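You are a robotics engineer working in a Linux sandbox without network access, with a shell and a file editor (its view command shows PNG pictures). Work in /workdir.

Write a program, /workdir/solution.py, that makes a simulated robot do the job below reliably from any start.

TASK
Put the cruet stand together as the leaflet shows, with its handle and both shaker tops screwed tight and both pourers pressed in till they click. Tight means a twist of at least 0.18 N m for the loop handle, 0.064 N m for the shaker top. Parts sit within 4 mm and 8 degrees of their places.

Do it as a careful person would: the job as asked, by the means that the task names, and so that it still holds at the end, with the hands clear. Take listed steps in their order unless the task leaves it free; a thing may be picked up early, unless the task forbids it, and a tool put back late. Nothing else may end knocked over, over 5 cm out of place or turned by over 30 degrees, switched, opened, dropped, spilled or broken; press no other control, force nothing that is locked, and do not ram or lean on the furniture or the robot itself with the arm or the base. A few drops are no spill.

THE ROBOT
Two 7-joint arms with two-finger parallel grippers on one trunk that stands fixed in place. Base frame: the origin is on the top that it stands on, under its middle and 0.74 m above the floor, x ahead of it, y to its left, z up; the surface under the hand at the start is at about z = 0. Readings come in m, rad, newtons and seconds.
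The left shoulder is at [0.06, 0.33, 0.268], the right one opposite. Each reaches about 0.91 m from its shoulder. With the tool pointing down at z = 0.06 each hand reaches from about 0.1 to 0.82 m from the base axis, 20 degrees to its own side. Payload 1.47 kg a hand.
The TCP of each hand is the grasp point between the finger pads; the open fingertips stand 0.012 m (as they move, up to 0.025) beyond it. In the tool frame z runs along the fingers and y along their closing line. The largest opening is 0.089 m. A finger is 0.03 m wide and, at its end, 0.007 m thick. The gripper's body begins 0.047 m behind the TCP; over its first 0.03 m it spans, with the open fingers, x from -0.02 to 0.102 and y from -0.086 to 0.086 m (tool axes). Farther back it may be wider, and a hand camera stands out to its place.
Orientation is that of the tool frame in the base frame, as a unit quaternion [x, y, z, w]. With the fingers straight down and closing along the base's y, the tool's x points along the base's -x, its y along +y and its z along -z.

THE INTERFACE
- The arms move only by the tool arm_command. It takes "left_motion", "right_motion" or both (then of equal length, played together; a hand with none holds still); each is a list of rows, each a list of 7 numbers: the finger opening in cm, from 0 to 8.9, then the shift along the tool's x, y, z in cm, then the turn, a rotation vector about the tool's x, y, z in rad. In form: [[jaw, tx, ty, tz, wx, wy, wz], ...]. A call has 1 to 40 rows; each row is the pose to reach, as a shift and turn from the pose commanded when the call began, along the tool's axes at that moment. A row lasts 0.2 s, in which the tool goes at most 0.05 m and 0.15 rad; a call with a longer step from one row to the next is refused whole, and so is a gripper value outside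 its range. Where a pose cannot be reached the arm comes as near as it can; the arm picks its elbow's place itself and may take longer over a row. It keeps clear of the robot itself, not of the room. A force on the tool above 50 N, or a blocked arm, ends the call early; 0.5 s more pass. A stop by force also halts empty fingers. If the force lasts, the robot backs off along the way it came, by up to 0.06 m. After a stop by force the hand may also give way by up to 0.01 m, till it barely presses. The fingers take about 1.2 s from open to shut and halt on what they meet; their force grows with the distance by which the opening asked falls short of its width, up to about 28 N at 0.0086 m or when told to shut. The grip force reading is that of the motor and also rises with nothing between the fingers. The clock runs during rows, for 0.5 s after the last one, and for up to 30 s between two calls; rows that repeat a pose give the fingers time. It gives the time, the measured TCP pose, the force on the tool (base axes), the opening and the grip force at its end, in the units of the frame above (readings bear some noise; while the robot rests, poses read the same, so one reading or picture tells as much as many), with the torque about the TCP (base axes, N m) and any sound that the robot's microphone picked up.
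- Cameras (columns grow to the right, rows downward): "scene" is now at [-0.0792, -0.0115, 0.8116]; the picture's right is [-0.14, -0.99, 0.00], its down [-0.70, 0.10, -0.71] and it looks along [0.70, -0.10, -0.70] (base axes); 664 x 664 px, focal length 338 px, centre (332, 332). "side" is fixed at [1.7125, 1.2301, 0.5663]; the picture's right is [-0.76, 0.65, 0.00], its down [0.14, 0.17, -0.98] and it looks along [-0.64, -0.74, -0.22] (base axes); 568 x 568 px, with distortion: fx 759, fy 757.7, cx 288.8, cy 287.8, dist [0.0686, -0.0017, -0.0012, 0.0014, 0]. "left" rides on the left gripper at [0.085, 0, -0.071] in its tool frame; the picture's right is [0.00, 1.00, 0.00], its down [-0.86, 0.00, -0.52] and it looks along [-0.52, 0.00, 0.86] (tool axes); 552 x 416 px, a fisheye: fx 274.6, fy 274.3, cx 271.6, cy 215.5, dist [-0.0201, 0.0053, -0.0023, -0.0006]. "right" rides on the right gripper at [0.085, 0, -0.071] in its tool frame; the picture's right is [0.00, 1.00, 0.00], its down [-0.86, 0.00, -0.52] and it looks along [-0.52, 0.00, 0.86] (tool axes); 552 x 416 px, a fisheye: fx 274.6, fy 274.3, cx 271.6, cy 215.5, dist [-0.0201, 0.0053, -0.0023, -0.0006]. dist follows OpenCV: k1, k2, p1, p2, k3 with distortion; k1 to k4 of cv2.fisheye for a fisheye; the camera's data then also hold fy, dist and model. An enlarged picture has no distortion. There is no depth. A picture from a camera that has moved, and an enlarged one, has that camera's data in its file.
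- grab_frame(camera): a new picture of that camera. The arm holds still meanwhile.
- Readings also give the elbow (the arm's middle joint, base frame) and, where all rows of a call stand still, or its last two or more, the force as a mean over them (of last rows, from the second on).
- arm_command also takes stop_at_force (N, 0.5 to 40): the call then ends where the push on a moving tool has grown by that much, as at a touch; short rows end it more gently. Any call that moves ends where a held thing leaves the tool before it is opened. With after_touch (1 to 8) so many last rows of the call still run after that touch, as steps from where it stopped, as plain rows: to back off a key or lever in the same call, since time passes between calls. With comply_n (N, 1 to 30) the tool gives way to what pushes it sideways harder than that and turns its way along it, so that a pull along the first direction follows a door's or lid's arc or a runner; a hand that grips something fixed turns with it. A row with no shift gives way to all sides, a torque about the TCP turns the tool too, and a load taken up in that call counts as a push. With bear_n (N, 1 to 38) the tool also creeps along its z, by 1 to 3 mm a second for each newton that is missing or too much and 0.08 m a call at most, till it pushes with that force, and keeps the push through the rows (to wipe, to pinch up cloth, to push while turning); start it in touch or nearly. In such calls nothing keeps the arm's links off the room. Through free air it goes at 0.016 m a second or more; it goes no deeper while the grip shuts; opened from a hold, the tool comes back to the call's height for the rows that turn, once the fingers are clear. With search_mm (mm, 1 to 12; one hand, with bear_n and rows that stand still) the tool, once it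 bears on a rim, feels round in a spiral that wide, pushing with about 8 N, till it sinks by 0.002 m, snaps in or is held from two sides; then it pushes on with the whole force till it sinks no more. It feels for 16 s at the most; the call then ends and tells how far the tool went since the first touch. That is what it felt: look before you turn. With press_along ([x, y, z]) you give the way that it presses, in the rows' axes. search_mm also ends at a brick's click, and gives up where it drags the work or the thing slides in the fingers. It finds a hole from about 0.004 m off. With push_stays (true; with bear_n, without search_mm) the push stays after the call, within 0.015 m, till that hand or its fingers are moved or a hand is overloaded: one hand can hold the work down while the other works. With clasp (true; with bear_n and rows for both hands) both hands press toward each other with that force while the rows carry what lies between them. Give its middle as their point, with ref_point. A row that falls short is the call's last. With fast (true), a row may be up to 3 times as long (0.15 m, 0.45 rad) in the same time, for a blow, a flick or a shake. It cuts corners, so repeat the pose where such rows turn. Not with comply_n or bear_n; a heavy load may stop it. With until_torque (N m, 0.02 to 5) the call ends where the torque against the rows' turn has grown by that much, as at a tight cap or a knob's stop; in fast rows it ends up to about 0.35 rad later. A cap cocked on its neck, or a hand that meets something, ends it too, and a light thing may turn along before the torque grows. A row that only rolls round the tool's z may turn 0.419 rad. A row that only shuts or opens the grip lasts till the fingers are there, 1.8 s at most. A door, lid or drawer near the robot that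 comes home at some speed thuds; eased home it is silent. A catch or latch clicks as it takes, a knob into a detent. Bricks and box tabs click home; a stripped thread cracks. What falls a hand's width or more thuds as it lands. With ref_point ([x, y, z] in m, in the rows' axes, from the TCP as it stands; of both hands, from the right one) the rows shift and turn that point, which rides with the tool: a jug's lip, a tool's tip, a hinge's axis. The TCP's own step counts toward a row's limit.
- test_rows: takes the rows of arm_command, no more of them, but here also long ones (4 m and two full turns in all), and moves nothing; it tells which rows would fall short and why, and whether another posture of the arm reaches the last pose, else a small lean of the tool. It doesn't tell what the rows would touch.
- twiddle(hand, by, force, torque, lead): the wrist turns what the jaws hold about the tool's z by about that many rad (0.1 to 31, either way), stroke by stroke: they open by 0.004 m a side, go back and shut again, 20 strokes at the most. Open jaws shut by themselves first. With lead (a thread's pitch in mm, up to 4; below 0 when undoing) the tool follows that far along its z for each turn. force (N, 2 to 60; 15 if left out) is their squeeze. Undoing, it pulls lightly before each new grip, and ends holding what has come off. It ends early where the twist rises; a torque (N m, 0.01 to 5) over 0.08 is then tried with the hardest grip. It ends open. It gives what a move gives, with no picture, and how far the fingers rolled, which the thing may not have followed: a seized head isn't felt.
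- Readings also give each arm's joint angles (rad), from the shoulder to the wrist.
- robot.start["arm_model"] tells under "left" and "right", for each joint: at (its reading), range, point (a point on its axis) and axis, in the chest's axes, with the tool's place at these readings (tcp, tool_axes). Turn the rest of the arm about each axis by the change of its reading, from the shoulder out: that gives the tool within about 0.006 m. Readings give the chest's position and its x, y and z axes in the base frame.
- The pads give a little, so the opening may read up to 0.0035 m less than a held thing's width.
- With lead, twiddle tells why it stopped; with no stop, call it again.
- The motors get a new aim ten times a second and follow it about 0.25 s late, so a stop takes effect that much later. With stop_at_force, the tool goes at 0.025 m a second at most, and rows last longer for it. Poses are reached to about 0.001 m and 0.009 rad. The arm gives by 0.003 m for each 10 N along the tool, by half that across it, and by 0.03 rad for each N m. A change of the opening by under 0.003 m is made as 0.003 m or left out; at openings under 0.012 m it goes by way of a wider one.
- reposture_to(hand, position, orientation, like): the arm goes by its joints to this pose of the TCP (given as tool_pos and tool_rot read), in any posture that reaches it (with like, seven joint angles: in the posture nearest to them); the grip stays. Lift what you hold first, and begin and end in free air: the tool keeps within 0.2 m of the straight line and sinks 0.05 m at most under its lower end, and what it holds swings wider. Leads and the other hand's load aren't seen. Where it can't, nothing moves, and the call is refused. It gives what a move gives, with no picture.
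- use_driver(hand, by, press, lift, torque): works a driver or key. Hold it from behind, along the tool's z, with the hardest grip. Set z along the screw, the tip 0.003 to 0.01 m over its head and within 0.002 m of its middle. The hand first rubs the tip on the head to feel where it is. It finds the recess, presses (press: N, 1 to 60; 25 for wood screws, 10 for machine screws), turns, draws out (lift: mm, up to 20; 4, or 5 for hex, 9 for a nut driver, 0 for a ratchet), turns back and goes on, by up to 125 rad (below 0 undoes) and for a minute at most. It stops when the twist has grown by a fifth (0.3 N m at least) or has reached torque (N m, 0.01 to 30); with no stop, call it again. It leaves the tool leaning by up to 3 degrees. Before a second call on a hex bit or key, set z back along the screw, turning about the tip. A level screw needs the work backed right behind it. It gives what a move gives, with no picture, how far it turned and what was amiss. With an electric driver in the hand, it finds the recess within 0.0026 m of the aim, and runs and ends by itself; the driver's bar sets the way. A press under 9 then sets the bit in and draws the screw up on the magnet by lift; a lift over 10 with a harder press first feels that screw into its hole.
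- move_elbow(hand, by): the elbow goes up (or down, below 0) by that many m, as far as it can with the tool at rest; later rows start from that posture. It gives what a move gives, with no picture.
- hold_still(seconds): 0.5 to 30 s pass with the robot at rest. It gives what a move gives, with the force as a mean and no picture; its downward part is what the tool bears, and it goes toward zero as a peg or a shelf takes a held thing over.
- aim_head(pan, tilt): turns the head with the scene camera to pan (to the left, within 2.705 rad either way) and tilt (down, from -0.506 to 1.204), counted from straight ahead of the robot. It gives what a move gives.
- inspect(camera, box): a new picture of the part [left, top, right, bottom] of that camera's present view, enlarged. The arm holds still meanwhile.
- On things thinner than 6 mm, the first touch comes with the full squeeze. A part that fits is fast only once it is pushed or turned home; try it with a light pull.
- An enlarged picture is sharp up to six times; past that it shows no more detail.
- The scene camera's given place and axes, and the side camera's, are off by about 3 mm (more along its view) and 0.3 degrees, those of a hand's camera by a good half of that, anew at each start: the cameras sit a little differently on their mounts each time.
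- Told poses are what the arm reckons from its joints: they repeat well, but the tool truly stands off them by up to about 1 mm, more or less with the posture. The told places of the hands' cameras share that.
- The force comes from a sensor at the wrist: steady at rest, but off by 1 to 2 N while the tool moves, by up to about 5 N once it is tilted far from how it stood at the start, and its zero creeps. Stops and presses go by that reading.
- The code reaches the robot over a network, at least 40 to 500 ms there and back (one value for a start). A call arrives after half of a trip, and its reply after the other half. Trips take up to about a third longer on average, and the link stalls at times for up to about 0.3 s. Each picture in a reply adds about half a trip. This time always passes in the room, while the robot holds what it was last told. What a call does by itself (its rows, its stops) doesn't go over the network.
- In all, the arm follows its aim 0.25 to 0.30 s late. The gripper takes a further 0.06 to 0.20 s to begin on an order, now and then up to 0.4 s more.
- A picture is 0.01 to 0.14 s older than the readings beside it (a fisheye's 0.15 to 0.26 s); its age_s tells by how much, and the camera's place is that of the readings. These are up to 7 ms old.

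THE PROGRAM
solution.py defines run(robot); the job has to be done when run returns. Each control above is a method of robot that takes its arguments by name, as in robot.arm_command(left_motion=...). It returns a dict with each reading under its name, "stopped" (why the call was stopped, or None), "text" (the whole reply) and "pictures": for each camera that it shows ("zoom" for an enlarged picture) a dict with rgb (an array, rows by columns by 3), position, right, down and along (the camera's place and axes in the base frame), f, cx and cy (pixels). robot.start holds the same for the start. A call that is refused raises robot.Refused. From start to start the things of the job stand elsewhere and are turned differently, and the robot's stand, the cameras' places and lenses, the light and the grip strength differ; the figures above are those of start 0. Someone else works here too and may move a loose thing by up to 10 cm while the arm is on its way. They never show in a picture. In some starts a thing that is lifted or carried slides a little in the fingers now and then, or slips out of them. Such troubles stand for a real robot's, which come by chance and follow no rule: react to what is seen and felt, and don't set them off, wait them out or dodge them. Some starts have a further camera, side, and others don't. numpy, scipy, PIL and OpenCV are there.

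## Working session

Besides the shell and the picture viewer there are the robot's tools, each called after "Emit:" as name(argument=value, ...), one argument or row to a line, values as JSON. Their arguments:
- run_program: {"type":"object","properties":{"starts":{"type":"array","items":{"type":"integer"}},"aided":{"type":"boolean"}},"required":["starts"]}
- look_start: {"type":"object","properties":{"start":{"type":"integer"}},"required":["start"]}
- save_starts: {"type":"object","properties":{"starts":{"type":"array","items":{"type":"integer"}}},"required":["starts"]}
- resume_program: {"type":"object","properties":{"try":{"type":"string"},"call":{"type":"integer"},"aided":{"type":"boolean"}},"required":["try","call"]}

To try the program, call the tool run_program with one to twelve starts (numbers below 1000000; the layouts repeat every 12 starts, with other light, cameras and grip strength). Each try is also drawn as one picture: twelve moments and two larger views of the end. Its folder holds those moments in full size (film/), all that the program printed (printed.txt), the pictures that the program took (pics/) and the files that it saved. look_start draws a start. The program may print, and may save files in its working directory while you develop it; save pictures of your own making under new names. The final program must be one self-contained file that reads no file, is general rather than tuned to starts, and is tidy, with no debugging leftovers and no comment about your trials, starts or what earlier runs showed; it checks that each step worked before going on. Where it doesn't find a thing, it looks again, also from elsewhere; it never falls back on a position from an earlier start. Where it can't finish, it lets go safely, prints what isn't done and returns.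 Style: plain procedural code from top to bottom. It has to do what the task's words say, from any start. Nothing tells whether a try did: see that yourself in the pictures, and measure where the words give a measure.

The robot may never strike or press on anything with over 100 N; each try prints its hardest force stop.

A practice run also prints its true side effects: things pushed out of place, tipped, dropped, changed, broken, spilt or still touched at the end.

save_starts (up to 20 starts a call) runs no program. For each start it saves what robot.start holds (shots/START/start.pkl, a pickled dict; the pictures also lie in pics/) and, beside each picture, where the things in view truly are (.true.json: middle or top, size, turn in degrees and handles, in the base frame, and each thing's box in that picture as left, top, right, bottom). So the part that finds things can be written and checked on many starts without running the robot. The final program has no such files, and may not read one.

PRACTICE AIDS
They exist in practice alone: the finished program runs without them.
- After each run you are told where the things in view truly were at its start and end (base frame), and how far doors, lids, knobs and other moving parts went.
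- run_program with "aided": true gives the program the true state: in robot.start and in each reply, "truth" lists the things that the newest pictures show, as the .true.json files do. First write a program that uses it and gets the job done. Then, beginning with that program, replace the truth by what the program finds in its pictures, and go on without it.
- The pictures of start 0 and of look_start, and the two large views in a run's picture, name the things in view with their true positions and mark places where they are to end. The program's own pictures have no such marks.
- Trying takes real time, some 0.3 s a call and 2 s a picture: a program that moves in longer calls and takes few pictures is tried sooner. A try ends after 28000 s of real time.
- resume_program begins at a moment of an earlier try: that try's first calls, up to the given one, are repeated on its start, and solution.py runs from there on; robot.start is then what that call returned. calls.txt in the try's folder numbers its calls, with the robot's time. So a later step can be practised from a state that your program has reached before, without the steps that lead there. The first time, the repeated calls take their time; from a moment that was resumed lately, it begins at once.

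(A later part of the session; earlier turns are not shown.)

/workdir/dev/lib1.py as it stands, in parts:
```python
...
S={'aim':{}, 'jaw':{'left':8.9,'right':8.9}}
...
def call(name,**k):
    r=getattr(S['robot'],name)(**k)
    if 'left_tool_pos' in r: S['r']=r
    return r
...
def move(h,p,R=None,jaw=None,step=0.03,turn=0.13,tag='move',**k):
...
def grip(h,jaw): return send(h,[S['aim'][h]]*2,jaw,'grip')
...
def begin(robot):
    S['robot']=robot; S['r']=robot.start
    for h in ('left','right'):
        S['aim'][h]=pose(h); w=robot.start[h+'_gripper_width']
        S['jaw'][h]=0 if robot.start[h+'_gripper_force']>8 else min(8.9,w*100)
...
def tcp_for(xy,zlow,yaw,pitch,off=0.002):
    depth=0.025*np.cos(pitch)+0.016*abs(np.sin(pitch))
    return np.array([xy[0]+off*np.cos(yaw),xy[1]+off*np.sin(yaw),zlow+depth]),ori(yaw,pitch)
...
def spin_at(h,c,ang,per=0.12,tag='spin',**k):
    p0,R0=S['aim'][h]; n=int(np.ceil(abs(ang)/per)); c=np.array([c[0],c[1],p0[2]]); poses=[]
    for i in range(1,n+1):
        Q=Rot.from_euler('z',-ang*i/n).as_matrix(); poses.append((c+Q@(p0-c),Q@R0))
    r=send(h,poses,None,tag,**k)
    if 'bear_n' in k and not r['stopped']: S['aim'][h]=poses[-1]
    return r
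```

Emit:
resume_program(
  try="012_start3",
  call=144,
  aided=true,
)

```text
start 3: the program ran to its end; ended at 310 s after 34 calls; force stops 0; side effects: cruet top0 is still touched; picture: runs/013_start3/film.png
truly, at the start (base frame, m): cruet stand dish middle [0.522, -0.132, 0.044], turned 4.0 degrees; ring carrier middle [0.448, -0.5, 0.038], turned 91.0 degrees; oil cruet middle [0.601, -0.443, 0.059], turned 91.0 degrees; vinegar cruet middle [0.447, 0.105, 0.059], turned 90.0 degrees; salt shaker middle [0.547, 0.105, 0.035], turned 90.0 degrees; pepper shaker middle [0.602, -0.523, 0.035], turned 91.0 degrees; toothpick holder middle [0.637, 0.1, 0.038], turned 90.0 degrees; loop handle middle [0.543, -0.599, 0.052], turned 91.0 degrees; pourer middle [0.543, 0.19, 0.016], turned -87.0 degrees; pourer middle [0.451, 0.175, 0.016], turned 150.0 degrees; shaker top middle [0.599, 0.204, 0.013], turned -80.0 degrees; shaker top middle [0.484, 0.338, 0.009], turned -84.0 degrees; cruet leaflet middle [0.227, -0.126, 0.133], turned 88.0 degrees; right cruet tray middle [0.547, 0.175, 0.008], turned 90.0 degrees
truly, at the end (base frame, m): cruet stand dish middle [0.498, -0.089, 0.044], turned 5.0 degrees; ring carrier middle [0.497, -0.081, 0.04], turned -175.0 degrees; oil cruet middle [0.601, -0.443, 0.059], turned 91.0 degrees; vinegar cruet middle [0.447, 0.105, 0.059], turned 90.0 degrees; salt shaker middle [0.542, -0.059, 0.036], turned 173.0 degrees; pepper shaker middle [0.602, -0.523, 0.035], turned 91.0 degrees; toothpick holder middle [0.493, -0.037, 0.04], turned 96.0 degrees; loop handle middle [0.498, -0.089, 0.122], turned 146.0 degrees; pourer middle [0.541, 0.189, 0.016], turned -175.0 degrees; pourer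 middle [0.45, 0.173, 0.016], turned -127.0 degrees; shaker top middle [0.543, -0.059, 0.07], turned -159.0 degrees; shaker top middle [0.484, 0.338, 0.009], turned -84.0 degrees; right cruet tray middle [0.547, 0.175, 0.008], turned 90.0 degrees; left cruet tray middle [0.502, -0.519, 0.01], turned 91.0 degrees; cruet leaflet middle [0.227, -0.126, 0.133], turned 88.0 degrees
, [0.541, -0.058, 0.071], 50.0, 0)]
282.9 grip l p[543.5, -55.6, 94.2] a[29.9, 29.9, 0.3] F[0.5, -0.2, 0.7] T[0.05, 0.02, -0.03] w0.0399 g0.1 
285.8 spin l p[540.8, -54.7, 94.3] a[100.0, 29.9, 0.0] F[0.6, -0.4, 0.5] T[0.08, 0.11, -0.03] w0.0399 g0.0 
287.5 grip l p[540.7, -55.0, 94.5] a[99.9, 29.9, 0.0] F[0.5, -0.1, 0.6] T[0.04, 0.07, -0.04] w0.0316 g28.2 
   T [('cruet sta', [0.498, -0.089, 0.044], 5.0, 0), ('salt shak', [0.541, -0.058, 0.037], -82.0, 0), ('shaker to', [0.541, -0.058, 0.071], 50.0, 0)]
290.5 spin l p[543.6, -55.9, 94.5] a[29.9, 29.8, 0.3] F[2.2, -1.2, 0.6] T[0.05, -0.09, -0.04] w0.0316 g27.8 
   T [('cruet sta', [0.498, -0.089, 0.044], 5.0, 0), ('salt shak', [0.541, -0.058, 0.037], -134.0, 0), ('shaker to', [0.541, -0.058, 0.071], -20.0, 0)]
291.9 grip l p[543.7, -55.9, 94.4] a[30.0, 30.1, -0.1] F[0.4, -0.3, -0.1] T[0.03, 0.05, -0.03] w0.0399 g0.0 
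294.9 spin l p[541.0, -55.4, 94.4] a[99.8, 30.1, -0.1] F[0.6, -0.4, 0.2] T[0.08, 0.09, -0.04] w0.0399 g0.0 
296.4 grip l p[540.9, -55.5, 94.5] a[99.8, 30.1, -0.1] F[0.5, -0.4, 0.3] T[0.09, 0.1, -0.03] w0.0316 g27.8 
   T [('cruet sta', [0.498, -0.089, 0.044], 5.0, 0), ('salt shak', [0.541, -0.058, 0.037], -134.0, 0), ('shaker to', [0.541, -0.058, 0.071], -20.0, 0)]
299.4 spin l p[543.2, -56.1, 94.2] a[30.0, 30.0, 0.1] F[0.4, -0.9, 0.8] T[0.06, 0.08, -0.04] w0.0316 g27.8 
   T [('cruet sta', [0.498, -0.089, 0.044], 5.0, 0), ('salt shak', [0.542, -0.057, 0.037], 177.0, 0), ('shaker to', [0.542, -0.057, 0.07], -90.0, 0)]
301.0 grip l p[543.3, -55.9, 93.9] a[30.0, 30.0, 0.1] F[0.7, -0.2, 0.3] T[0.04, 0.06, -0.04] w0.0405 g0.0 
304.1 spin l p[541.0, -55.3, 93.8] a[99.8, 29.9, -0.1] F[0.3, -0.4, 0.2] T[0.08, 0.07, -0.02] w0.0405 g0.0 
305.5 grip l p[540.9, -55.5, 93.8] a[99.9, 29.8, -0.0] F[0.5, -0.1, 0.4] T[0.03, 0.06, -0.02] w0.0316 g27.7 
   T [('cruet sta', [0.498, -0.089, 0.044], 5.0, 0), ('salt shak', [0.542, -0.058, 0.037], 177.0, 0), ('shaker to', [0.541, -0.058, 0.07], -90.0, 0)]
307.5 spin l p[542.9, -56.3, 93.2] a[64.7, 30.2, 0.2] F[-2.3, 1.2, 11.0] T[0.19, 0.23, -0.04] w0.0316 g28.3 
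   T [('cruet sta', [0.498, -0.089, 0.044], 5.0, 0), ('salt shak', [0.542, -0.059, 0.036], 173.0, 0), ('shaker to', [0.542, -0.059, 0.07], -125.0, 0)]
309.6 spin l p[544.6, -57.0, 92.9] a[29.9, 30.1, 0.5] F[-1.2, -0.3, 10.5] T[0.13, 0.04, -0.05] w0.0316 g28.0 
   T [('cruet sta', [0.498, -0.089, 0.044], 5.0, 0), ('salt shak', [0.542, -0.059, 0.036], 173.0, 0), ('shaker to', [0.543, -0.059, 0.07], -159.0, 0)]
```

```bash
cd /workdir; R=$(ls -d runs/* | tail -1); cat $R/printed.txt | cut -c1-170 | head -18; tail -1 $R/calls.txt
```

```text
263.0 spin l p[543.6, -56.0, 94.0] a[29.7, 29.8, 0.6] F[2.4, -1.0, 0.1] T[-0.1, -0.06, 0.02] w0.0316 g27.9 
   T [('cruet sta', [0.498, -0.089, 0.044], 5.0, 0), ('salt shak', [0.542, -0.058, 0.037], 21.0, 1), ('shaker to', [0.542, -0.057, 0.071], -171.0, 1)]
264.6 grip l p[543.9, -56.1, 93.8] a[29.9, 30.0, 0.3] F[0.3, -0.3, 0.8] T[0.08, -0.02, -0.03] w0.0399 g0.0 
267.6 spin l p[540.7, -55.2, 94.2] a[100.1, 29.8, 0.0] F[0.6, -0.3, 0.3] T[0.08, 0.11, -0.06] w0.0399 g0.1 
269.1 grip l p[540.6, -55.4, 94.4] a[100.0, 29.8, 0.2] F[1.1, -0.1, 0.9] T[0.06, 0.13, -0.07] w0.032 g27.6 
   T [('cruet sta', [0.498, -0.089, 0.044], 5.0, 0), ('salt shak', [0.541, -0.059, 0.037], 21.0, 0), ('shaker to', [0.541, -0.059, 0.071], -170.0, 0)]
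272.1 spin l p[544.0, -56.0, 94.4] a[29.9, 29.9, 0.3] F[1.0, -1.7, 0.6] T[0.02, -0.05, -0.03] w0.032 g27.8 
   T [('cruet sta', [0.498, -0.089, 0.044], 5.0, 0), ('salt shak', [0.541, -0.058, 0.037], -31.0, 0), ('shaker to', [0.541, -0.058, 0.071], 120.0, 0)]
273.8 grip l p[544.0, -56.0, 94.4] a[30.1, 30.0, 0.2] F[0.4, -0.3, 0.6] T[0.07, 0.0, -0.04] w0.0405 g0.1 
276.6 spin l p[540.6, -54.8, 94.5] a[100.0, 30.1, -0.2] F[0.1, -0.6, 0.3] T[0.11, 0.03, -0.01] w0.0405 g0.0 
278.3 grip l p[540.4, -55.3, 94.7] a[99.9, 30.1, 0.0] F[0.4, -0.5, 0.8] T[0.1, 0.06, -0.01] w0.0316 g27.7 
   T [('cruet sta', [0.498, -0.089, 0.044], 5.0, 0), ('salt shak', [0.541, -0.058, 0.037], -31.0, 0), ('shaker to', [0.541, -0.058, 0.071], 120.0, 0)]
281.3 spin l p[543.5, -56.0, 94.6] a[29.9, 29.9, 0.3] F[0.8, -2.1, 0.7] T[0.01, 0.03, -0.04] w0.0316 g27.4 
   T [('cruet sta', [0.498, -0.089, 0.044], 5.0, 0), ('salt shak', [0.541, -0.058, 0.037], -82.0, 0), ('shaker to', [0.541, -0.058, 0.071], 50.0, 0)]
282.9 grip l p[543.5, -55.6, 94.2] a[29.9, 29.9, 0.3] F[0.5, -0.2, 0.7] T[0.05, 0.02, -0.03] w0.0399 g0.1 
285.8 spin l p[540.8, -54.7, 94.3] a[100.0, 29.9, 0.0] F[0.6, -0.4, 0.5] T[0.08, 0.11, -0.03] w0.0399 g0.0 
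287.5 grip l p[540.7, -55.0, 94.5] a[99.9, 29.9, 0.0] F[0.5, -0.1, 0.6] T[0.04, 0.07, -0.04] w0.0316 g28.2 
   T [('cruet sta', [0.498, -0.089, 0.044], 5.0, 0), ('salt shak', [0.541, -0.058, 0.037], -82.0, 0), ('shaker to', [0.541, -0.058, 0.071], 50.0, 0)]
178 309.7 s grab_frame
```

```bash
cd /workdir; ls; ls dev runs; cat dev/lib1.py; cat dev/geo.py
```

```text
dev
pics
runs
shots
solution.py
start0
dev:
geo.py
lib0.py
lib1.py
mont.py

runs:
002_start0
003_start0
004_start0
005_start0
005_start1
005_start10
005_start11
005_start2
005_start3
005_start4
005_start5
005_start6
005_start7
005_start8
005_start9
006_start3
007_start3
008_start3
009_start3
010_start3
011_start3
012_start3
013_start3
import numpy as np, re
from scipy.spatial.transform import Rotation as Rot
S={'aim':{}, 'jaw':{'left':8.9,'right':8.9}}
D=np.diag([-1.,1,-1]); SH={'left':np.array([0.06,0.33,0.268]),'right':np.array([0.06,-0.33,0.268])}
def ori(yaw,pitch=0,roll=0):
    return Rot.from_euler('z',yaw).as_matrix()@D@Rot.from_euler('XY',[roll,pitch]).as_matrix()
def angles(R):
    a=Rot.from_matrix(R@D).as_euler('ZXY'); return np.array([a[0],a[2],-a[1]])
def wrap(a): return (a+np.pi)%(2*np.pi)-np.pi
def unwrap(h,p,yaw):
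    az=np.arctan2(p[1]-SH[h][1],p[0]-SH[h][0]); c=az+(np.pi if h=='left' else -np.pi)
    return c+wrap(yaw-c)
def call(name,**k):
    r=getattr(S['robot'],name)(**k)
    if 'left_tool_pos' in r: S['r']=r
    return r
def pose(h):
    r=S['r']; return np.array(r[h+'_tool_pos']), Rot.from_quat(r[h+'_tool_rot']).as_matrix()
def brief(h,r,tag=''):
    extra=[l for l in r['text'].split('\n') if not re.match(r'(time|left_|right_|chest|head|left joints|right joints)',l)]
    p,R=pose(h)
    print(f"{r['time']:.1f} {tag} {h[0]} p{np.round(p*1000,1).tolist()} a{np.round(np.degrees(angles(R)),1).tolist()} F{r[h+'_ft_force']} T{r[h+'_ft_torque']} w{r[h+'_gripper_width']} g{r[h+'_gripper_force']}", (r['stopped'] or '')[:110], *[e[:230] for e in extra if e!=r['stopped']])
def send(h,poses,jaw=None,tag='',**k):
    p0,R0=S['aim'][h]
    if jaw is None: jaw=S['jaw'][h]
    S['jaw'][h]=jaw
    rows=[[float(jaw),*map(float,R0.T@(p-p0)*100),*map(float,Rot.from_matrix(R0.T@R).as_rotvec())] for p,R in poses]
    r=call('arm_command',**{h+'_motion':rows},**k)
    free=not r['stopped'] and not ({'bear_n','comply_n'}&set(k))
    S['aim'][h]=poses[-1] if free else pose(h)
    brief(h,r,tag); return r
def move(h,p,R=None,jaw=None,step=0.03,turn=0.13,tag='move',**k):
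    p0,R0=S['aim'][h]; p=np.array(p,float); R=R0 if R is None else R
    a0,a1=angles(R0),angles(R); 
    if Rot.from_matrix(R0.T@R).magnitude()<0.3: a1[0]=a0[0]+wrap(a1[0]-a0[0])
    else: a0[0]=unwrap(h,p0,a0[0]); a1[0]=unwrap(h,p,a1[0])
    n=int(max(1,np.ceil(np.linalg.norm(p-p0)/step),np.ceil(np.linalg.norm(a1-a0)/turn)))
    poses=[(p0+(p-p0)*i/n,ori(*(a0+(a1-a0)*i/n))) for i in range(1,n+1)]
    if not k: poses.append(poses[-1])
    while poses:
        m=min(len(poses),22 if np.linalg.norm(a1-a0)>2.8 else 40)
        r=send(h,poses[:m],jaw,tag,**k); poses=poses[m:]
        if r['stopped']: break
    return r
def grip(h,jaw): return send(h,[S['aim'][h]]*2,jaw,'grip')
def truth(name=None,cam='scene'):
    r=call('grab_frame',camera=cam); out=[t for t in r['truth'] if name is None or name in t['name']]
    if name:
        for t in out: print('   TRUTH',*[v for k,v in t.items() if k not in('box','size')])
    return out
def begin(robot):
    S['robot']=robot; S['r']=robot.start
    for h in ('left','right'):
        S['aim'][h]=pose(h); w=robot.start[h+'_gripper_width']
        S['jaw'][h]=0 if robot.start[h+'_gripper_force']>8 else min(8.9,w*100)
def proj(cam,P):
    d=np.array(P,float)-cam['position']; x,y,z=d@cam['right'],d@cam['down'],d@cam['along']
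    if cam.get('model')=='fisheye':
        rr=np.hypot(x,y); th=np.arctan2(rr,z); k=cam['dist']
        td=th*(1+k[0]*th**2+k[1]*th**4+k[2]*th**6+k[3]*th**8)
        return np.array([cam['cx']+cam['f']*td*x/rr,cam['cy']+cam['fy']*td*y/rr])
    return np.array([cam['cx']+cam['f']*x/z,cam['cy']+cam.get('fy',cam['f'])*y/z])
def zoom(h,P,size):
    if h in('left','right'):
        p,R=pose(h); cam=dict(position=p+R@[0.085,0,-0.071],right=R@[0,1,0],down=R@[-0.856,0,-0.517],along=R@[-0.517,0,0.856],f=274.6,fy=274.3,cx=271.6,cy=215.5,model='fisheye',dist=[-0.02,0.005,0,0]); H,W=416,552
    else:
        if h not in S: S[h]=call('grab_frame',camera=h)['pictures'][h]
        cam=S[h]; H,W=cam['rgb'].shape[:2]
    u,v=proj(cam,P); half=min(H/2-1,cam['f']*size/np.linalg.norm(np.array(P)-cam['position']))
    u=np.clip(u,half,W-half); v=np.clip(v,half,H-half)
    return call('inspect',camera=h,box=[int(u-half),int(v-half),int(u+half),int(v+half)])

def spin(h,ang,per=0.2,jaw=None,tag='spin',**k):
    n=int(np.ceil(abs(ang)/per)); jaw=S['jaw'][h] if jaw is None else jaw; S['jaw'][h]=jaw
    r=call('arm_command',**{h+'_motion':[[float(jaw),0,0,0,0,0,float(ang*i/n)] for i in range(1,n+1)]},**k)
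    S['aim'][h]=pose(h); brief(h,r,tag); return r
def tcp_for(xy,zlow,yaw,pitch,off=0.002):
    depth=0.025*np.cos(pitch)+0.016*abs(np.sin(pitch))
    return np.array([xy[0]+off*np.cos(yaw),xy[1]+off*np.sin(yaw),zlow+depth]),ori(yaw,pitch)
def up(p,dz): return np.array(p)+[0,0,dz]
def spin_at(h,c,ang,per=0.12,tag='spin',**k):
    p0,R0=S['aim'][h]; n=int(np.ceil(abs(ang)/per)); c=np.array([c[0],c[1],p0[2]]); poses=[]
    for i in range(1,n+1):
        Q=Rot.from_euler('z',-ang*i/n).as_matrix(); poses.append((c+Q@(p0-c),Q@R0))
    r=send(h,poses,None,tag,**k)
    if 'bear_n' in k and not r['stopped']: S['aim'][h]=poses[-1]
    return r
import numpy as np, json, cv2
from PIL import Image
def load(path):
    c=json.load(open(path.replace('.png','.json')))
    for k in ('position','right','down','along','dist'):
        if k in c: c[k]=np.array(c[k],float)
    c['rgb']=np.array(Image.open(path).convert('RGB')); return c
def proj(cam,P):
    d=np.asarray(P,float)-cam['position']; x,y,z=d@cam['right'],d@cam['down'],d@cam['along']
    if cam.get('model')=='fisheye':
        rr=np.hypot(x,y)+1e-12; th=np.arctan2(rr,z); k=cam['dist']
        td=th*(1+k[0]*th**2+k[1]*th**4+k[2]*th**6+k[3]*th**8)
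        return np.stack([cam['cx']+cam['f']*td*x/rr,cam['cy']+cam['fy']*td*y/rr],-1)
    return np.stack([cam['cx']+cam['f']*x/z,cam['cy']+cam.get('fy',cam['f'])*y/z],-1)
def rect(cam,o,eu,ev,ur,vr,res,step=10,gain=1):
    us=np.arange(ur[0],ur[1],res); vs=np.arange(vr[1],vr[0],-res)
    U,V=np.meshgrid(us,vs); P=np.array(o)+U[...,None]*1e-3*np.array(eu)+V[...,None]*1e-3*np.array(ev)
    uv=proj(cam,P).astype(np.float32)
    im=cv2.remap(cam['rgb'],uv[...,0],uv[...,1],cv2.INTER_CUBIC)
    im=np.clip(im*float(gain),0,255).astype(np.uint8)
    ov=im.copy()
    for u in range(int(np.ceil(ur[0]/step))*step,int(ur[1]),step):
        x=int(round((u-ur[0])/res)); cv2.line(ov,(x,0),(x,im.shape[0]),(0,255,255),1)
    for v in range(int(np.ceil(vr[0]/step))*step,int(vr[1]),step):
        y=int(round((vr[1]-v)/res)); cv2.line(ov,(0,y),(im.shape[1],y),(0,255,255),1)
    im=cv2.addWeighted(im,0.7,ov,0.3,0)
    for u in range(int(np.ceil(ur[0]/step))*step,int(ur[1]),step):
        x=int(round((u-ur[0])/res)); cv2.putText(im,str(u),(x+1,10),0,0.35,(255,0,255))
    for v in range(int(np.ceil(vr[0]/step))*step,int(vr[1]),step):
        y=int(round((vr[1]-v)/res)); cv2.putText(im,str(v),(1,y-1),0,0.35,(255,0,255))
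    return im
def vert(cam,xy,ur,vr,res,**k):
    o=np.array([xy[0],xy[1],0.]); d=o-cam['position']; d[2]=0; d/=np.linalg.norm(d)
    return rect(cam,o,[d[1],-d[0],0],[0,0,1],ur,vr,res,**k)
def hcat(ims):
    H=max(i.shape[0] for i in ims); return np.hstack([np.pad(i,((0,H-i.shape[0]),(0,4),(0,0))) for i in ims])
def vcat(ims):
    W=max(i.shape[1] for i in ims); return np.vstack([np.pad(i,((0,4),(0,W-i.shape[1]),(0,0))) for i in ims])
def save(p,im): Image.fromarray(im).save(p)
```

```bash
cd /workdir; cat solution.py | tail -80; tail -30 runs/013_start3/printed.txt
```

```text
def brief(h,r,tag=''):
    extra=[l for l in r['text'].split('\n') if not re.match(r'(time|left_|right_|chest|head|left joints|right joints)',l)]
    p,R=pose(h)
    print(f"{r['time']:.1f} {tag} {h[0]} p{np.round(p*1000,1).tolist()} a{np.round(np.degrees(angles(R)),1).tolist()} F{r[h+'_ft_force']} T{r[h+'_ft_torque']} w{r[h+'_gripper_width']} g{r[h+'_gripper_force']}", (r['stopped'] or '')[:110], *[e[:230] for e in extra if e!=r['stopped']])
def send(h,poses,jaw=None,tag='',**k):
    p0,R0=S['aim'][h]
    if jaw is None: jaw=S['jaw'][h]
    S['jaw'][h]=jaw
    rows=[[float(jaw),*map(float,R0.T@(p-p0)*100),*map(float,Rot.from_matrix(R0.T@R).as_rotvec())] for p,R in poses]
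    r=call('arm_command',**{h+'_motion':rows},**k)
    free=not r['stopped'] and not ({'bear_n','comply_n'}&set(k))
    S['aim'][h]=poses[-1] if free else pose(h)
    brief(h,r,tag); return r
def move(h,p,R=None,jaw=None,step=0.03,turn=0.13,tag='move',**k):
    p0,R0=S['aim'][h]; p=np.array(p,float); R=R0 if R is None else R
    a0,a1=angles(R0),angles(R); 
    if Rot.from_matrix(R0.T@R).magnitude()<0.3: a1[0]=a0[0]+wrap(a1[0]-a0[0])
    else: a0[0]=unwrap(h,p0,a0[0]); a1[0]=unwrap(h,p,a1[0])
    n=int(max(1,np.ceil(np.linalg.norm(p-p0)/step),np.ceil(np.linalg.norm(a1-a0)/turn)))
    poses=[(p0+(p-p0)*i/n,ori(*(a0+(a1-a0)*i/n))) for i in range(1,n+1)]
    if not k: poses.append(poses[-1])
    while poses:
        m=min(len(poses),22 if np.linalg.norm(a1-a0)>2.8 else 40)
        r=send(h,poses[:m],jaw,tag,**k); poses=poses[m:]
        if r['stopped']: break
    return r
def grip(h,jaw): return send(h,[S['aim'][h]]*2,jaw,'grip')
def truth(name=None,cam='scene'):
    r=call('grab_frame',camera=cam); out=[t for t in r['truth'] if name is None or name in t['name']]
    if name:
        for t in out: print('   TRUTH',*[v for k,v in t.items() if k not in('box','size')])
    return out
def begin(robot):
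    S['robot']=robot; S['r']=robot.start
    for h in ('left','right'):
        S['aim'][h]=pose(h); w=robot.start[h+'_gripper_width']
        S['jaw'][h]=0 if robot.start[h+'_gripper_force']>8 else min(8.9,w*100)
def proj(cam,P):
    d=np.array(P,float)-cam['position']; x,y,z=d@cam['right'],d@cam['down'],d@cam['along']
    if cam.get('model')=='fisheye':
        rr=np.hypot(x,y); th=np.arctan2(rr,z); k=cam['dist']
        td=th*(1+k[0]*th**2+k[1]*th**4+k[2]*th**6+k[3]*th**8)
        return np.array([cam['cx']+cam['f']*td*x/rr,cam['cy']+cam['fy']*td*y/rr])
    return np.array([cam['cx']+cam['f']*x/z,cam['cy']+cam.get('fy',cam['f'])*y/z])
def zoom(h,P,size):
    if h in('left','right'):
        p,R=pose(h); cam=dict(position=p+R@[0.085,0,-0.071],right=R@[0,1,0],down=R@[-0.856,0,-0.517],along=R@[-0.517,0,0.856],f=274.6,fy=274.3,cx=271.6,cy=215.5,model='fisheye',dist=[-0.02,0.005,0,0]); H,W=416,552
    else:
        if h not in S: S[h]=call('grab_frame',camera=h)['pictures'][h]
        cam=S[h]; H,W=cam['rgb'].shape[:2]
    u,v=proj(cam,P); half=min(H/2-1,cam['f']*size/np.linalg.norm(np.array(P)-cam['position']))
    u=np.clip(u,half,W-half); v=np.clip(v,half,H-half)
    return call('inspect',camera=h,box=[int(u-half),int(v-half),int(u+half),int(v+half)])

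def spin(h,ang,per=0.2,jaw=None,tag='spin',**k):
    n=int(np.ceil(abs(ang)/per)); jaw=S['jaw'][h] if jaw is None else jaw; S['jaw'][h]=jaw
    r=call('arm_command',**{h+'_motion':[[float(jaw),0,0,0,0,0,float(ang*i/n)] for i in range(1,n+1)]},**k)
    S['aim'][h]=pose(h); brief(h,r,tag); return r
def tcp_for(xy,zlow,yaw,pitch,off=0.002):
    depth=0.025*np.cos(pitch)+0.016*abs(np.sin(pitch))
    return np.array([xy[0]+off*np.cos(yaw),xy[1]+off*np.sin(yaw),zlow+depth]),ori(yaw,pitch)
def up(p,dz): return np.array(p)+[0,0,dz]
def spin_at(h,c,ang,per=0.12,tag='spin',**k):
    p0,R0=S['aim'][h]; n=int(np.ceil(abs(ang)/per)); c=np.array([c[0],c[1],p0[2]]); poses=[]
    for i in range(1,n+1):
        Q=Rot.from_euler('z',-ang*i/n).as_matrix(); poses.append((c+Q@(p0-c),Q@R0))
    r=send(h,poses,None,tag,**k)
    if 'bear_n' in k and not r['stopped']: S['aim'][h]=poses[-1]
    return r
def tr():
    r=call('grab_frame',camera='scene'); 
    print('   T',[(t['name'][:9],t['centre'],t['yaw'],t['tilt']) for t in r['truth'] if abs(t['centre'][1]+0.07)<0.03 and t['name'][:4] in('salt','shak','crue') and t['centre'][0]>0.4])
def run(robot):
    begin(robot); h='left'; c=[0.542,-0.058]; th=np.radians(30)
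    p0,R0=S['aim'][h]
    for k in range(5):
        spin_at(h,c,np.radians(70)); tr()
        grip(h,4.0); spin_at(h,c,-np.radians(70)); grip(h,0); tr()
    for k in range(2):
        spin_at(h,c,np.radians(35),bear_n=10,press_along=list(map(float,S['aim'][h][1].T@[0,0,-1]))); tr()
269.1 grip l p[540.6, -55.4, 94.4] a[100.0, 29.8, 0.2] F[1.1, -0.1, 0.9] T[0.06, 0.13, -0.07] w0.032 g27.6 
   T [('cruet sta', [0.498, -0.089, 0.044], 5.0, 0), ('salt shak', [0.541, -0.059, 0.037], 21.0, 0), ('shaker to', [0.541, -0.059, 0.071], -170.0, 0)]
272.1 spin l p[544.0, -56.0, 94.4] a[29.9, 29.9, 0.3] F[1.0, -1.7, 0.6] T[0.02, -0.05, -0.03] w0.032 g27.8 
   T [('cruet sta', [0.498, -0.089, 0.044], 5.0, 0), ('salt shak', [0.541, -0.058, 0.037], -31.0, 0), ('shaker to', [0.541, -0.058, 0.071], 120.0, 0)]
273.8 grip l p[544.0, -56.0, 94.4] a[30.1, 30.0, 0.2] F[0.4, -0.3, 0.6] T[0.07, 0.0, -0.04] w0.0405 g0.1 
276.6 spin l p[540.6, -54.8, 94.5] a[100.0, 30.1, -0.2] F[0.1, -0.6, 0.3] T[0.11, 0.03, -0.01] w0.0405 g0.0 
278.3 grip l p[540.4, -55.3, 94.7] a[99.9, 30.1, 0.0] F[0.4, -0.5, 0.8] T[0.1, 0.06, -0.01] w0.0316 g27.7 
   T [('cruet sta', [0.498, -0.089, 0.044], 5.0, 0), ('salt shak', [0.541, -0.058, 0.037], -31.0, 0), ('shaker to', [0.541, -0.058, 0.071], 120.0, 0)]
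281.3 spin l p[543.5, -56.0, 94.6] a[29.9, 29.9, 0.3] F[0.8, -2.1, 0.7] T[0.01, 0.03, -0.04] w0.0316 g27.4 
   T [('cruet sta', [0.498, -0.089, 0.044], 5.0, 0), ('salt shak', [0.541, -0.058, 0.037], -82.0, 0), ('shaker to', [0.541, -0.058, 0.071], 50.0, 0)]
282.9 grip l p[543.5, -55.6, 94.2] a[29.9, 29.9, 0.3] F[0.5, -0.2, 0.7] T[0.05, 0.02, -0.03] w0.0399 g0.1 
285.8 spin l p[540.8, -54.7, 94.3] a[100.0, 29.9, 0.0] F[0.6, -0.4, 0.5] T[0.08, 0.11, -0.03] w0.0399 g0.0 
287.5 grip l p[540.7, -55.0, 94.5] a[99.9, 29.9, 0.0] F[0.5, -0.1, 0.6] T[0.04, 0.07, -0.04] w0.0316 g28.2 
   T [('cruet sta', [0.498, -0.089, 0.044], 5.0, 0), ('salt shak', [0.541, -0.058, 0.037], -82.0, 0), ('shaker to', [0.541, -0.058, 0.071], 50.0, 0)]
290.5 spin l p[543.6, -55.9, 94.5] a[29.9, 29.8, 0.3] F[2.2, -1.2, 0.6] T[0.05, -0.09, -0.04] w0.0316 g27.8 
   T [('cruet sta', [0.498, -0.089, 0.044], 5.0, 0), ('salt shak', [0.541, -0.058, 0.037], -134.0, 0), ('shaker to', [0.541, -0.058, 0.071], -20.0, 0)]
291.9 grip l p[543.7, -55.9, 94.4] a[30.0, 30.1, -0.1] F[0.4, -0.3, -0.1] T[0.03, 0.05, -0.03] w0.0399 g0.0 
294.9 spin l p[541.0, -55.4, 94.4] a[99.8, 30.1, -0.1] F[0.6, -0.4, 0.2] T[0.08, 0.09, -0.04] w0.0399 g0.0 
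296.4 grip l p[540.9, -55.5, 94.5] a[99.8, 30.1, -0.1] F[0.5, -0.4, 0.3] T[0.09, 0.1, -0.03] w0.0316 g27.8 
   T [('cruet sta', [0.498, -0.089, 0.044], 5.0, 0), ('salt shak', [0.541, -0.058, 0.037], -134.0, 0), ('shaker to', [0.541, -0.058, 0.071], -20.0, 0)]
299.4 spin l p[543.2, -56.1, 94.2] a[30.0, 30.0, 0.1] F[0.4, -0.9, 0.8] T[0.06, 0.08, -0.04] w0.0316 g27.8 
   T [('cruet sta', [0.498, -0.089, 0.044], 5.0, 0), ('salt shak', [0.542, -0.057, 0.037], 177.0, 0), ('shaker to', [0.542, -0.057, 0.07], -90.0, 0)]
301.0 grip l p[543.3, -55.9, 93.9] a[30.0, 30.0, 0.1] F[0.7, -0.2, 0.3] T[0.04, 0.06, -0.04] w0.0405 g0.0 
304.1 spin l p[541.0, -55.3, 93.8] a[99.8, 29.9, -0.1] F[0.3, -0.4, 0.2] T[0.08, 0.07, -0.02] w0.0405 g0.0 
305.5 grip l p[540.9, -55.5, 93.8] a[99.9, 29.8, -0.0] F[0.5, -0.1, 0.4] T[0.03, 0.06, -0.02] w0.0316 g27.7 
   T [('cruet sta', [0.498, -0.089, 0.044], 5.0, 0), ('salt shak', [0.542, -0.058, 0.037], 177.0, 0), ('shaker to', [0.541, -0.058, 0.07], -90.0, 0)]
307.5 spin l p[542.9, -56.3, 93.2] a[64.7, 30.2, 0.2] F[-2.3, 1.2, 11.0] T[0.19, 0.23, -0.04] w0.0316 g28.3 
   T [('cruet sta', [0.498, -0.089, 0.044], 5.0, 0), ('salt shak', [0.542, -0.059, 0.036], 173.0, 0), ('shaker to', [0.542, -0.059, 0.07], -125.0, 0)]
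309.6 spin l p[544.6, -57.0, 92.9] a[29.9, 30.1, 0.5] F[-1.2, -0.3, 10.5] T[0.13, 0.04, -0.05] w0.0316 g28.0 
   T [('cruet sta', [0.498, -0.089, 0.044], 5.0, 0), ('salt shak', [0.542, -0.059, 0.036], 173.0, 0), ('shaker to', [0.543, -0.059, 0.07], -159.0, 0)]
```

View /workdir/start0/pics/000_scene.png

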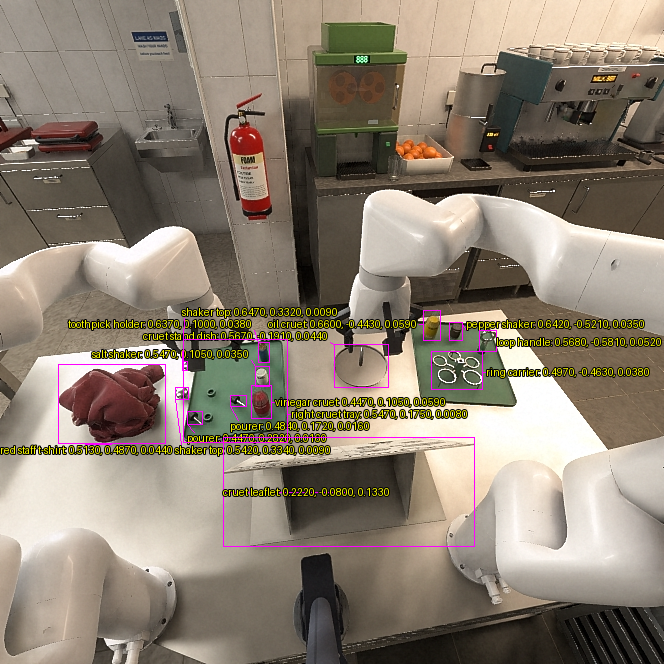

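```bash
cd /workdir; ls runs/013_start3 runs/013_start3/* | head -60; tail -5 runs/013_start3/calls.txt; ls pics shots/3 shots/3/pics; cat shots/3/pics/000_scene.true.json | head -60
```

```text
runs/013_start3/calls.txt
runs/013_start3/film.png
runs/013_start3/printed.txt
runs/013_start3/solution.py

runs/013_start3:
calls.txt
film
film.png
pics
printed.txt
solution.py

runs/013_start3/film:
00_192s.png
01_216s.png
02_228s.png
03_255s.png
04_269s.png
05_272s.png
06_281s.png
07_288s.png
08_296s.png
09_306s.png
10_308s.png
11_310s.png

runs/013_start3/pics:
177_zoom.json
177_zoom.png
179_scene.json
179_scene.png
183_scene.json
183_scene.png
185_scene.json
185_scene.png
189_scene.json
189_scene.png
191_scene.json
191_scene.png
195_scene.json
195_scene.png
197_scene.json
197_scene.png
201_scene.json
201_scene.png
203_scene.json
203_scene.png
207_scene.json
207_scene.png
209_scene.json
209_scene.png
211_scene.json
211_scene.png
174 305.6 s grab_frame
175 307.5 s arm_command
176 307.6 s grab_frame
177 309.6 s arm_command
178 309.7 s grab_frame
pics:

shots/3:
pics
start.pkl

shots/3/pics:
000_left.json
000_left.png
000_left.true.json
000_right.json
000_right.png
000_right.true.json
000_scene.json
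000_scene.png
000_scene.true.json
000_side.json
000_side.png
000_side.true.json
{"time_s": 0.0, "things": [{"name": "cruet stand dish", "centre": [0.522, -0.132, 0.044], "size": [0.163, 0.163, 0.088], "yaw": 4.0, "tilt": 0, "foot_top_z": [0.0, 0.088], "box": [321, 305, 364, 339]}, {"name": "ring carrier", "centre": [0.448, -0.5, 0.038], "size": [0.133, 0.124, 0.068], "yaw": 91.0, "tilt": 0, "foot_top_z": [0.004, 0.072], "box": [420, 309, 462, 340]}, {"name": "oil cruet", "centre": [0.601, -0.443, 0.059], "size": [0.042, 0.042, 0.11], "yaw": 91.0, "tilt": 0, "foot_top_z": [0.004, 0.114], "box": [407, 278, 422, 302]}, {"name": "vinegar cruet", "centre": [0.447, 0.105, 0.059], "size": [0.042, 0.042, 0.11], "yaw": 90.0, "tilt": 0, "foot_top_z": [0.004, 0.114], "box": [273, 325, 288, 349]}, {"name": "salt shaker", "centre": [0.547, 0.105, 0.035], "size": [0.032, 0.032, 0.061], "yaw": 90.0, "tilt": 0, "foot_top_z": [0.004, 0.065], "box": [276, 312, 286, 327]}, {"name": "pepper shaker", "centre": [0.602, -0.523, 0.035], "size": [0.032, 0.032, 0.061], "yaw": 91.0, "tilt": 0, "foot_top_z": [0.004, 0.065], "box": [426, 286, 438, 299]}, {"name": "toothpick holder", "centre": [0.637, 0.1, 0.038], "size": [0.028, 0.028, 0.068], "yaw": 90.0, "tilt": 0, "foot_top_z": [0.004, 0.072], "box": [277, 293, 286, 309]}, {"name": "loop handle", "centre": [0.543, -0.599, 0.052], "size": [0.049, 0.016, 0.096], "yaw": 91.0, "tilt": 0, "foot_top_z": [0.004, 0.1], "box": [452, 289, 466, 304]}, {"name": "pourer", "centre": [0.543, 0.19, 0.016], "size": [0.024, 0.024, 0.054], "yaw": -87.0, "tilt": 90, "foot_top_z": [0.004, 0.028], "box": [252, 322, 267, 329]}, {"name": "pourer", "centre": [0.451, 0.175, 0.016], "size": [0.024, 0.024, 0.054], "yaw": 150.0, "tilt": 90, "foot_top_z": [0.004, 0.028], "box":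 [258, 338, 268, 350]}, {"name": "shaker top", "centre": [0.599, 0.204, 0.013], "size": [0.032, 0.032, 0.018], "yaw": -80.0, "tilt": 0, "foot_top_z": [0.004, 0.022], "box": [252, 311, 261, 319]}, {"name": "shaker top", "centre": [0.484, 0.338, 0.009], "size": [0.032, 0.032, 0.018], "yaw": -84.0, "tilt": 0, "foot_top_z": [0.0, 0.018], "box": [214, 339, 224, 348]}, {"name": "cruet leaflet", "centre": [0.227, -0.126, 0.133], "size": [0.42, 0.193, 0.265], "yaw": 88.0, "tilt": 0, "foot_top_z": [0.0, 0.265], "box": [275, 360, 454, 430]}, {"name": "right cruet tray", "centre": [0.547, 0.175, 0.008], "size": [0.265, 0.325, 0.016], "yaw": 90.0, "tilt": 0, "foot_top_z": [0.0, 0.016], "box": [225, 292, 300, 366]}]}
```

```bash
cd /workdir; cat dev/lib1.py > solution.py; cat >> solution.py <<'EOF'
def tr():
    r=call('grab_frame',camera='scene'); 
    print('   T',[(t['name'][:9],t['centre'],t['yaw'],t['tilt']) for t in r['truth'] if abs(t['centre'][1]+0.07)<0.03 and t['name'][:4] in('salt','shak','crue') and t['centre'][0]>0.4])
def run(robot):
    begin(robot); h='left'; c=[0.542,-0.058]; th=np.radians(30)
    p0,R0=S['aim'][h]
    for k in range(12):
        grip(h,4.0)
        p,R=tcp_for(c,0.0,np.radians(30),th); p[2]=0.0945-0.0001*k
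        move(h,p,R)
        spin_at(h,c,-np.radians(70)); grip(h,0)
        r=spin_at(h,c,np.radians(70),bear_n=12,press_along=list(map(float,S['aim'][h][1].T@[0,0,-1]))); tr()
EOF
```

```text
(no output)
```

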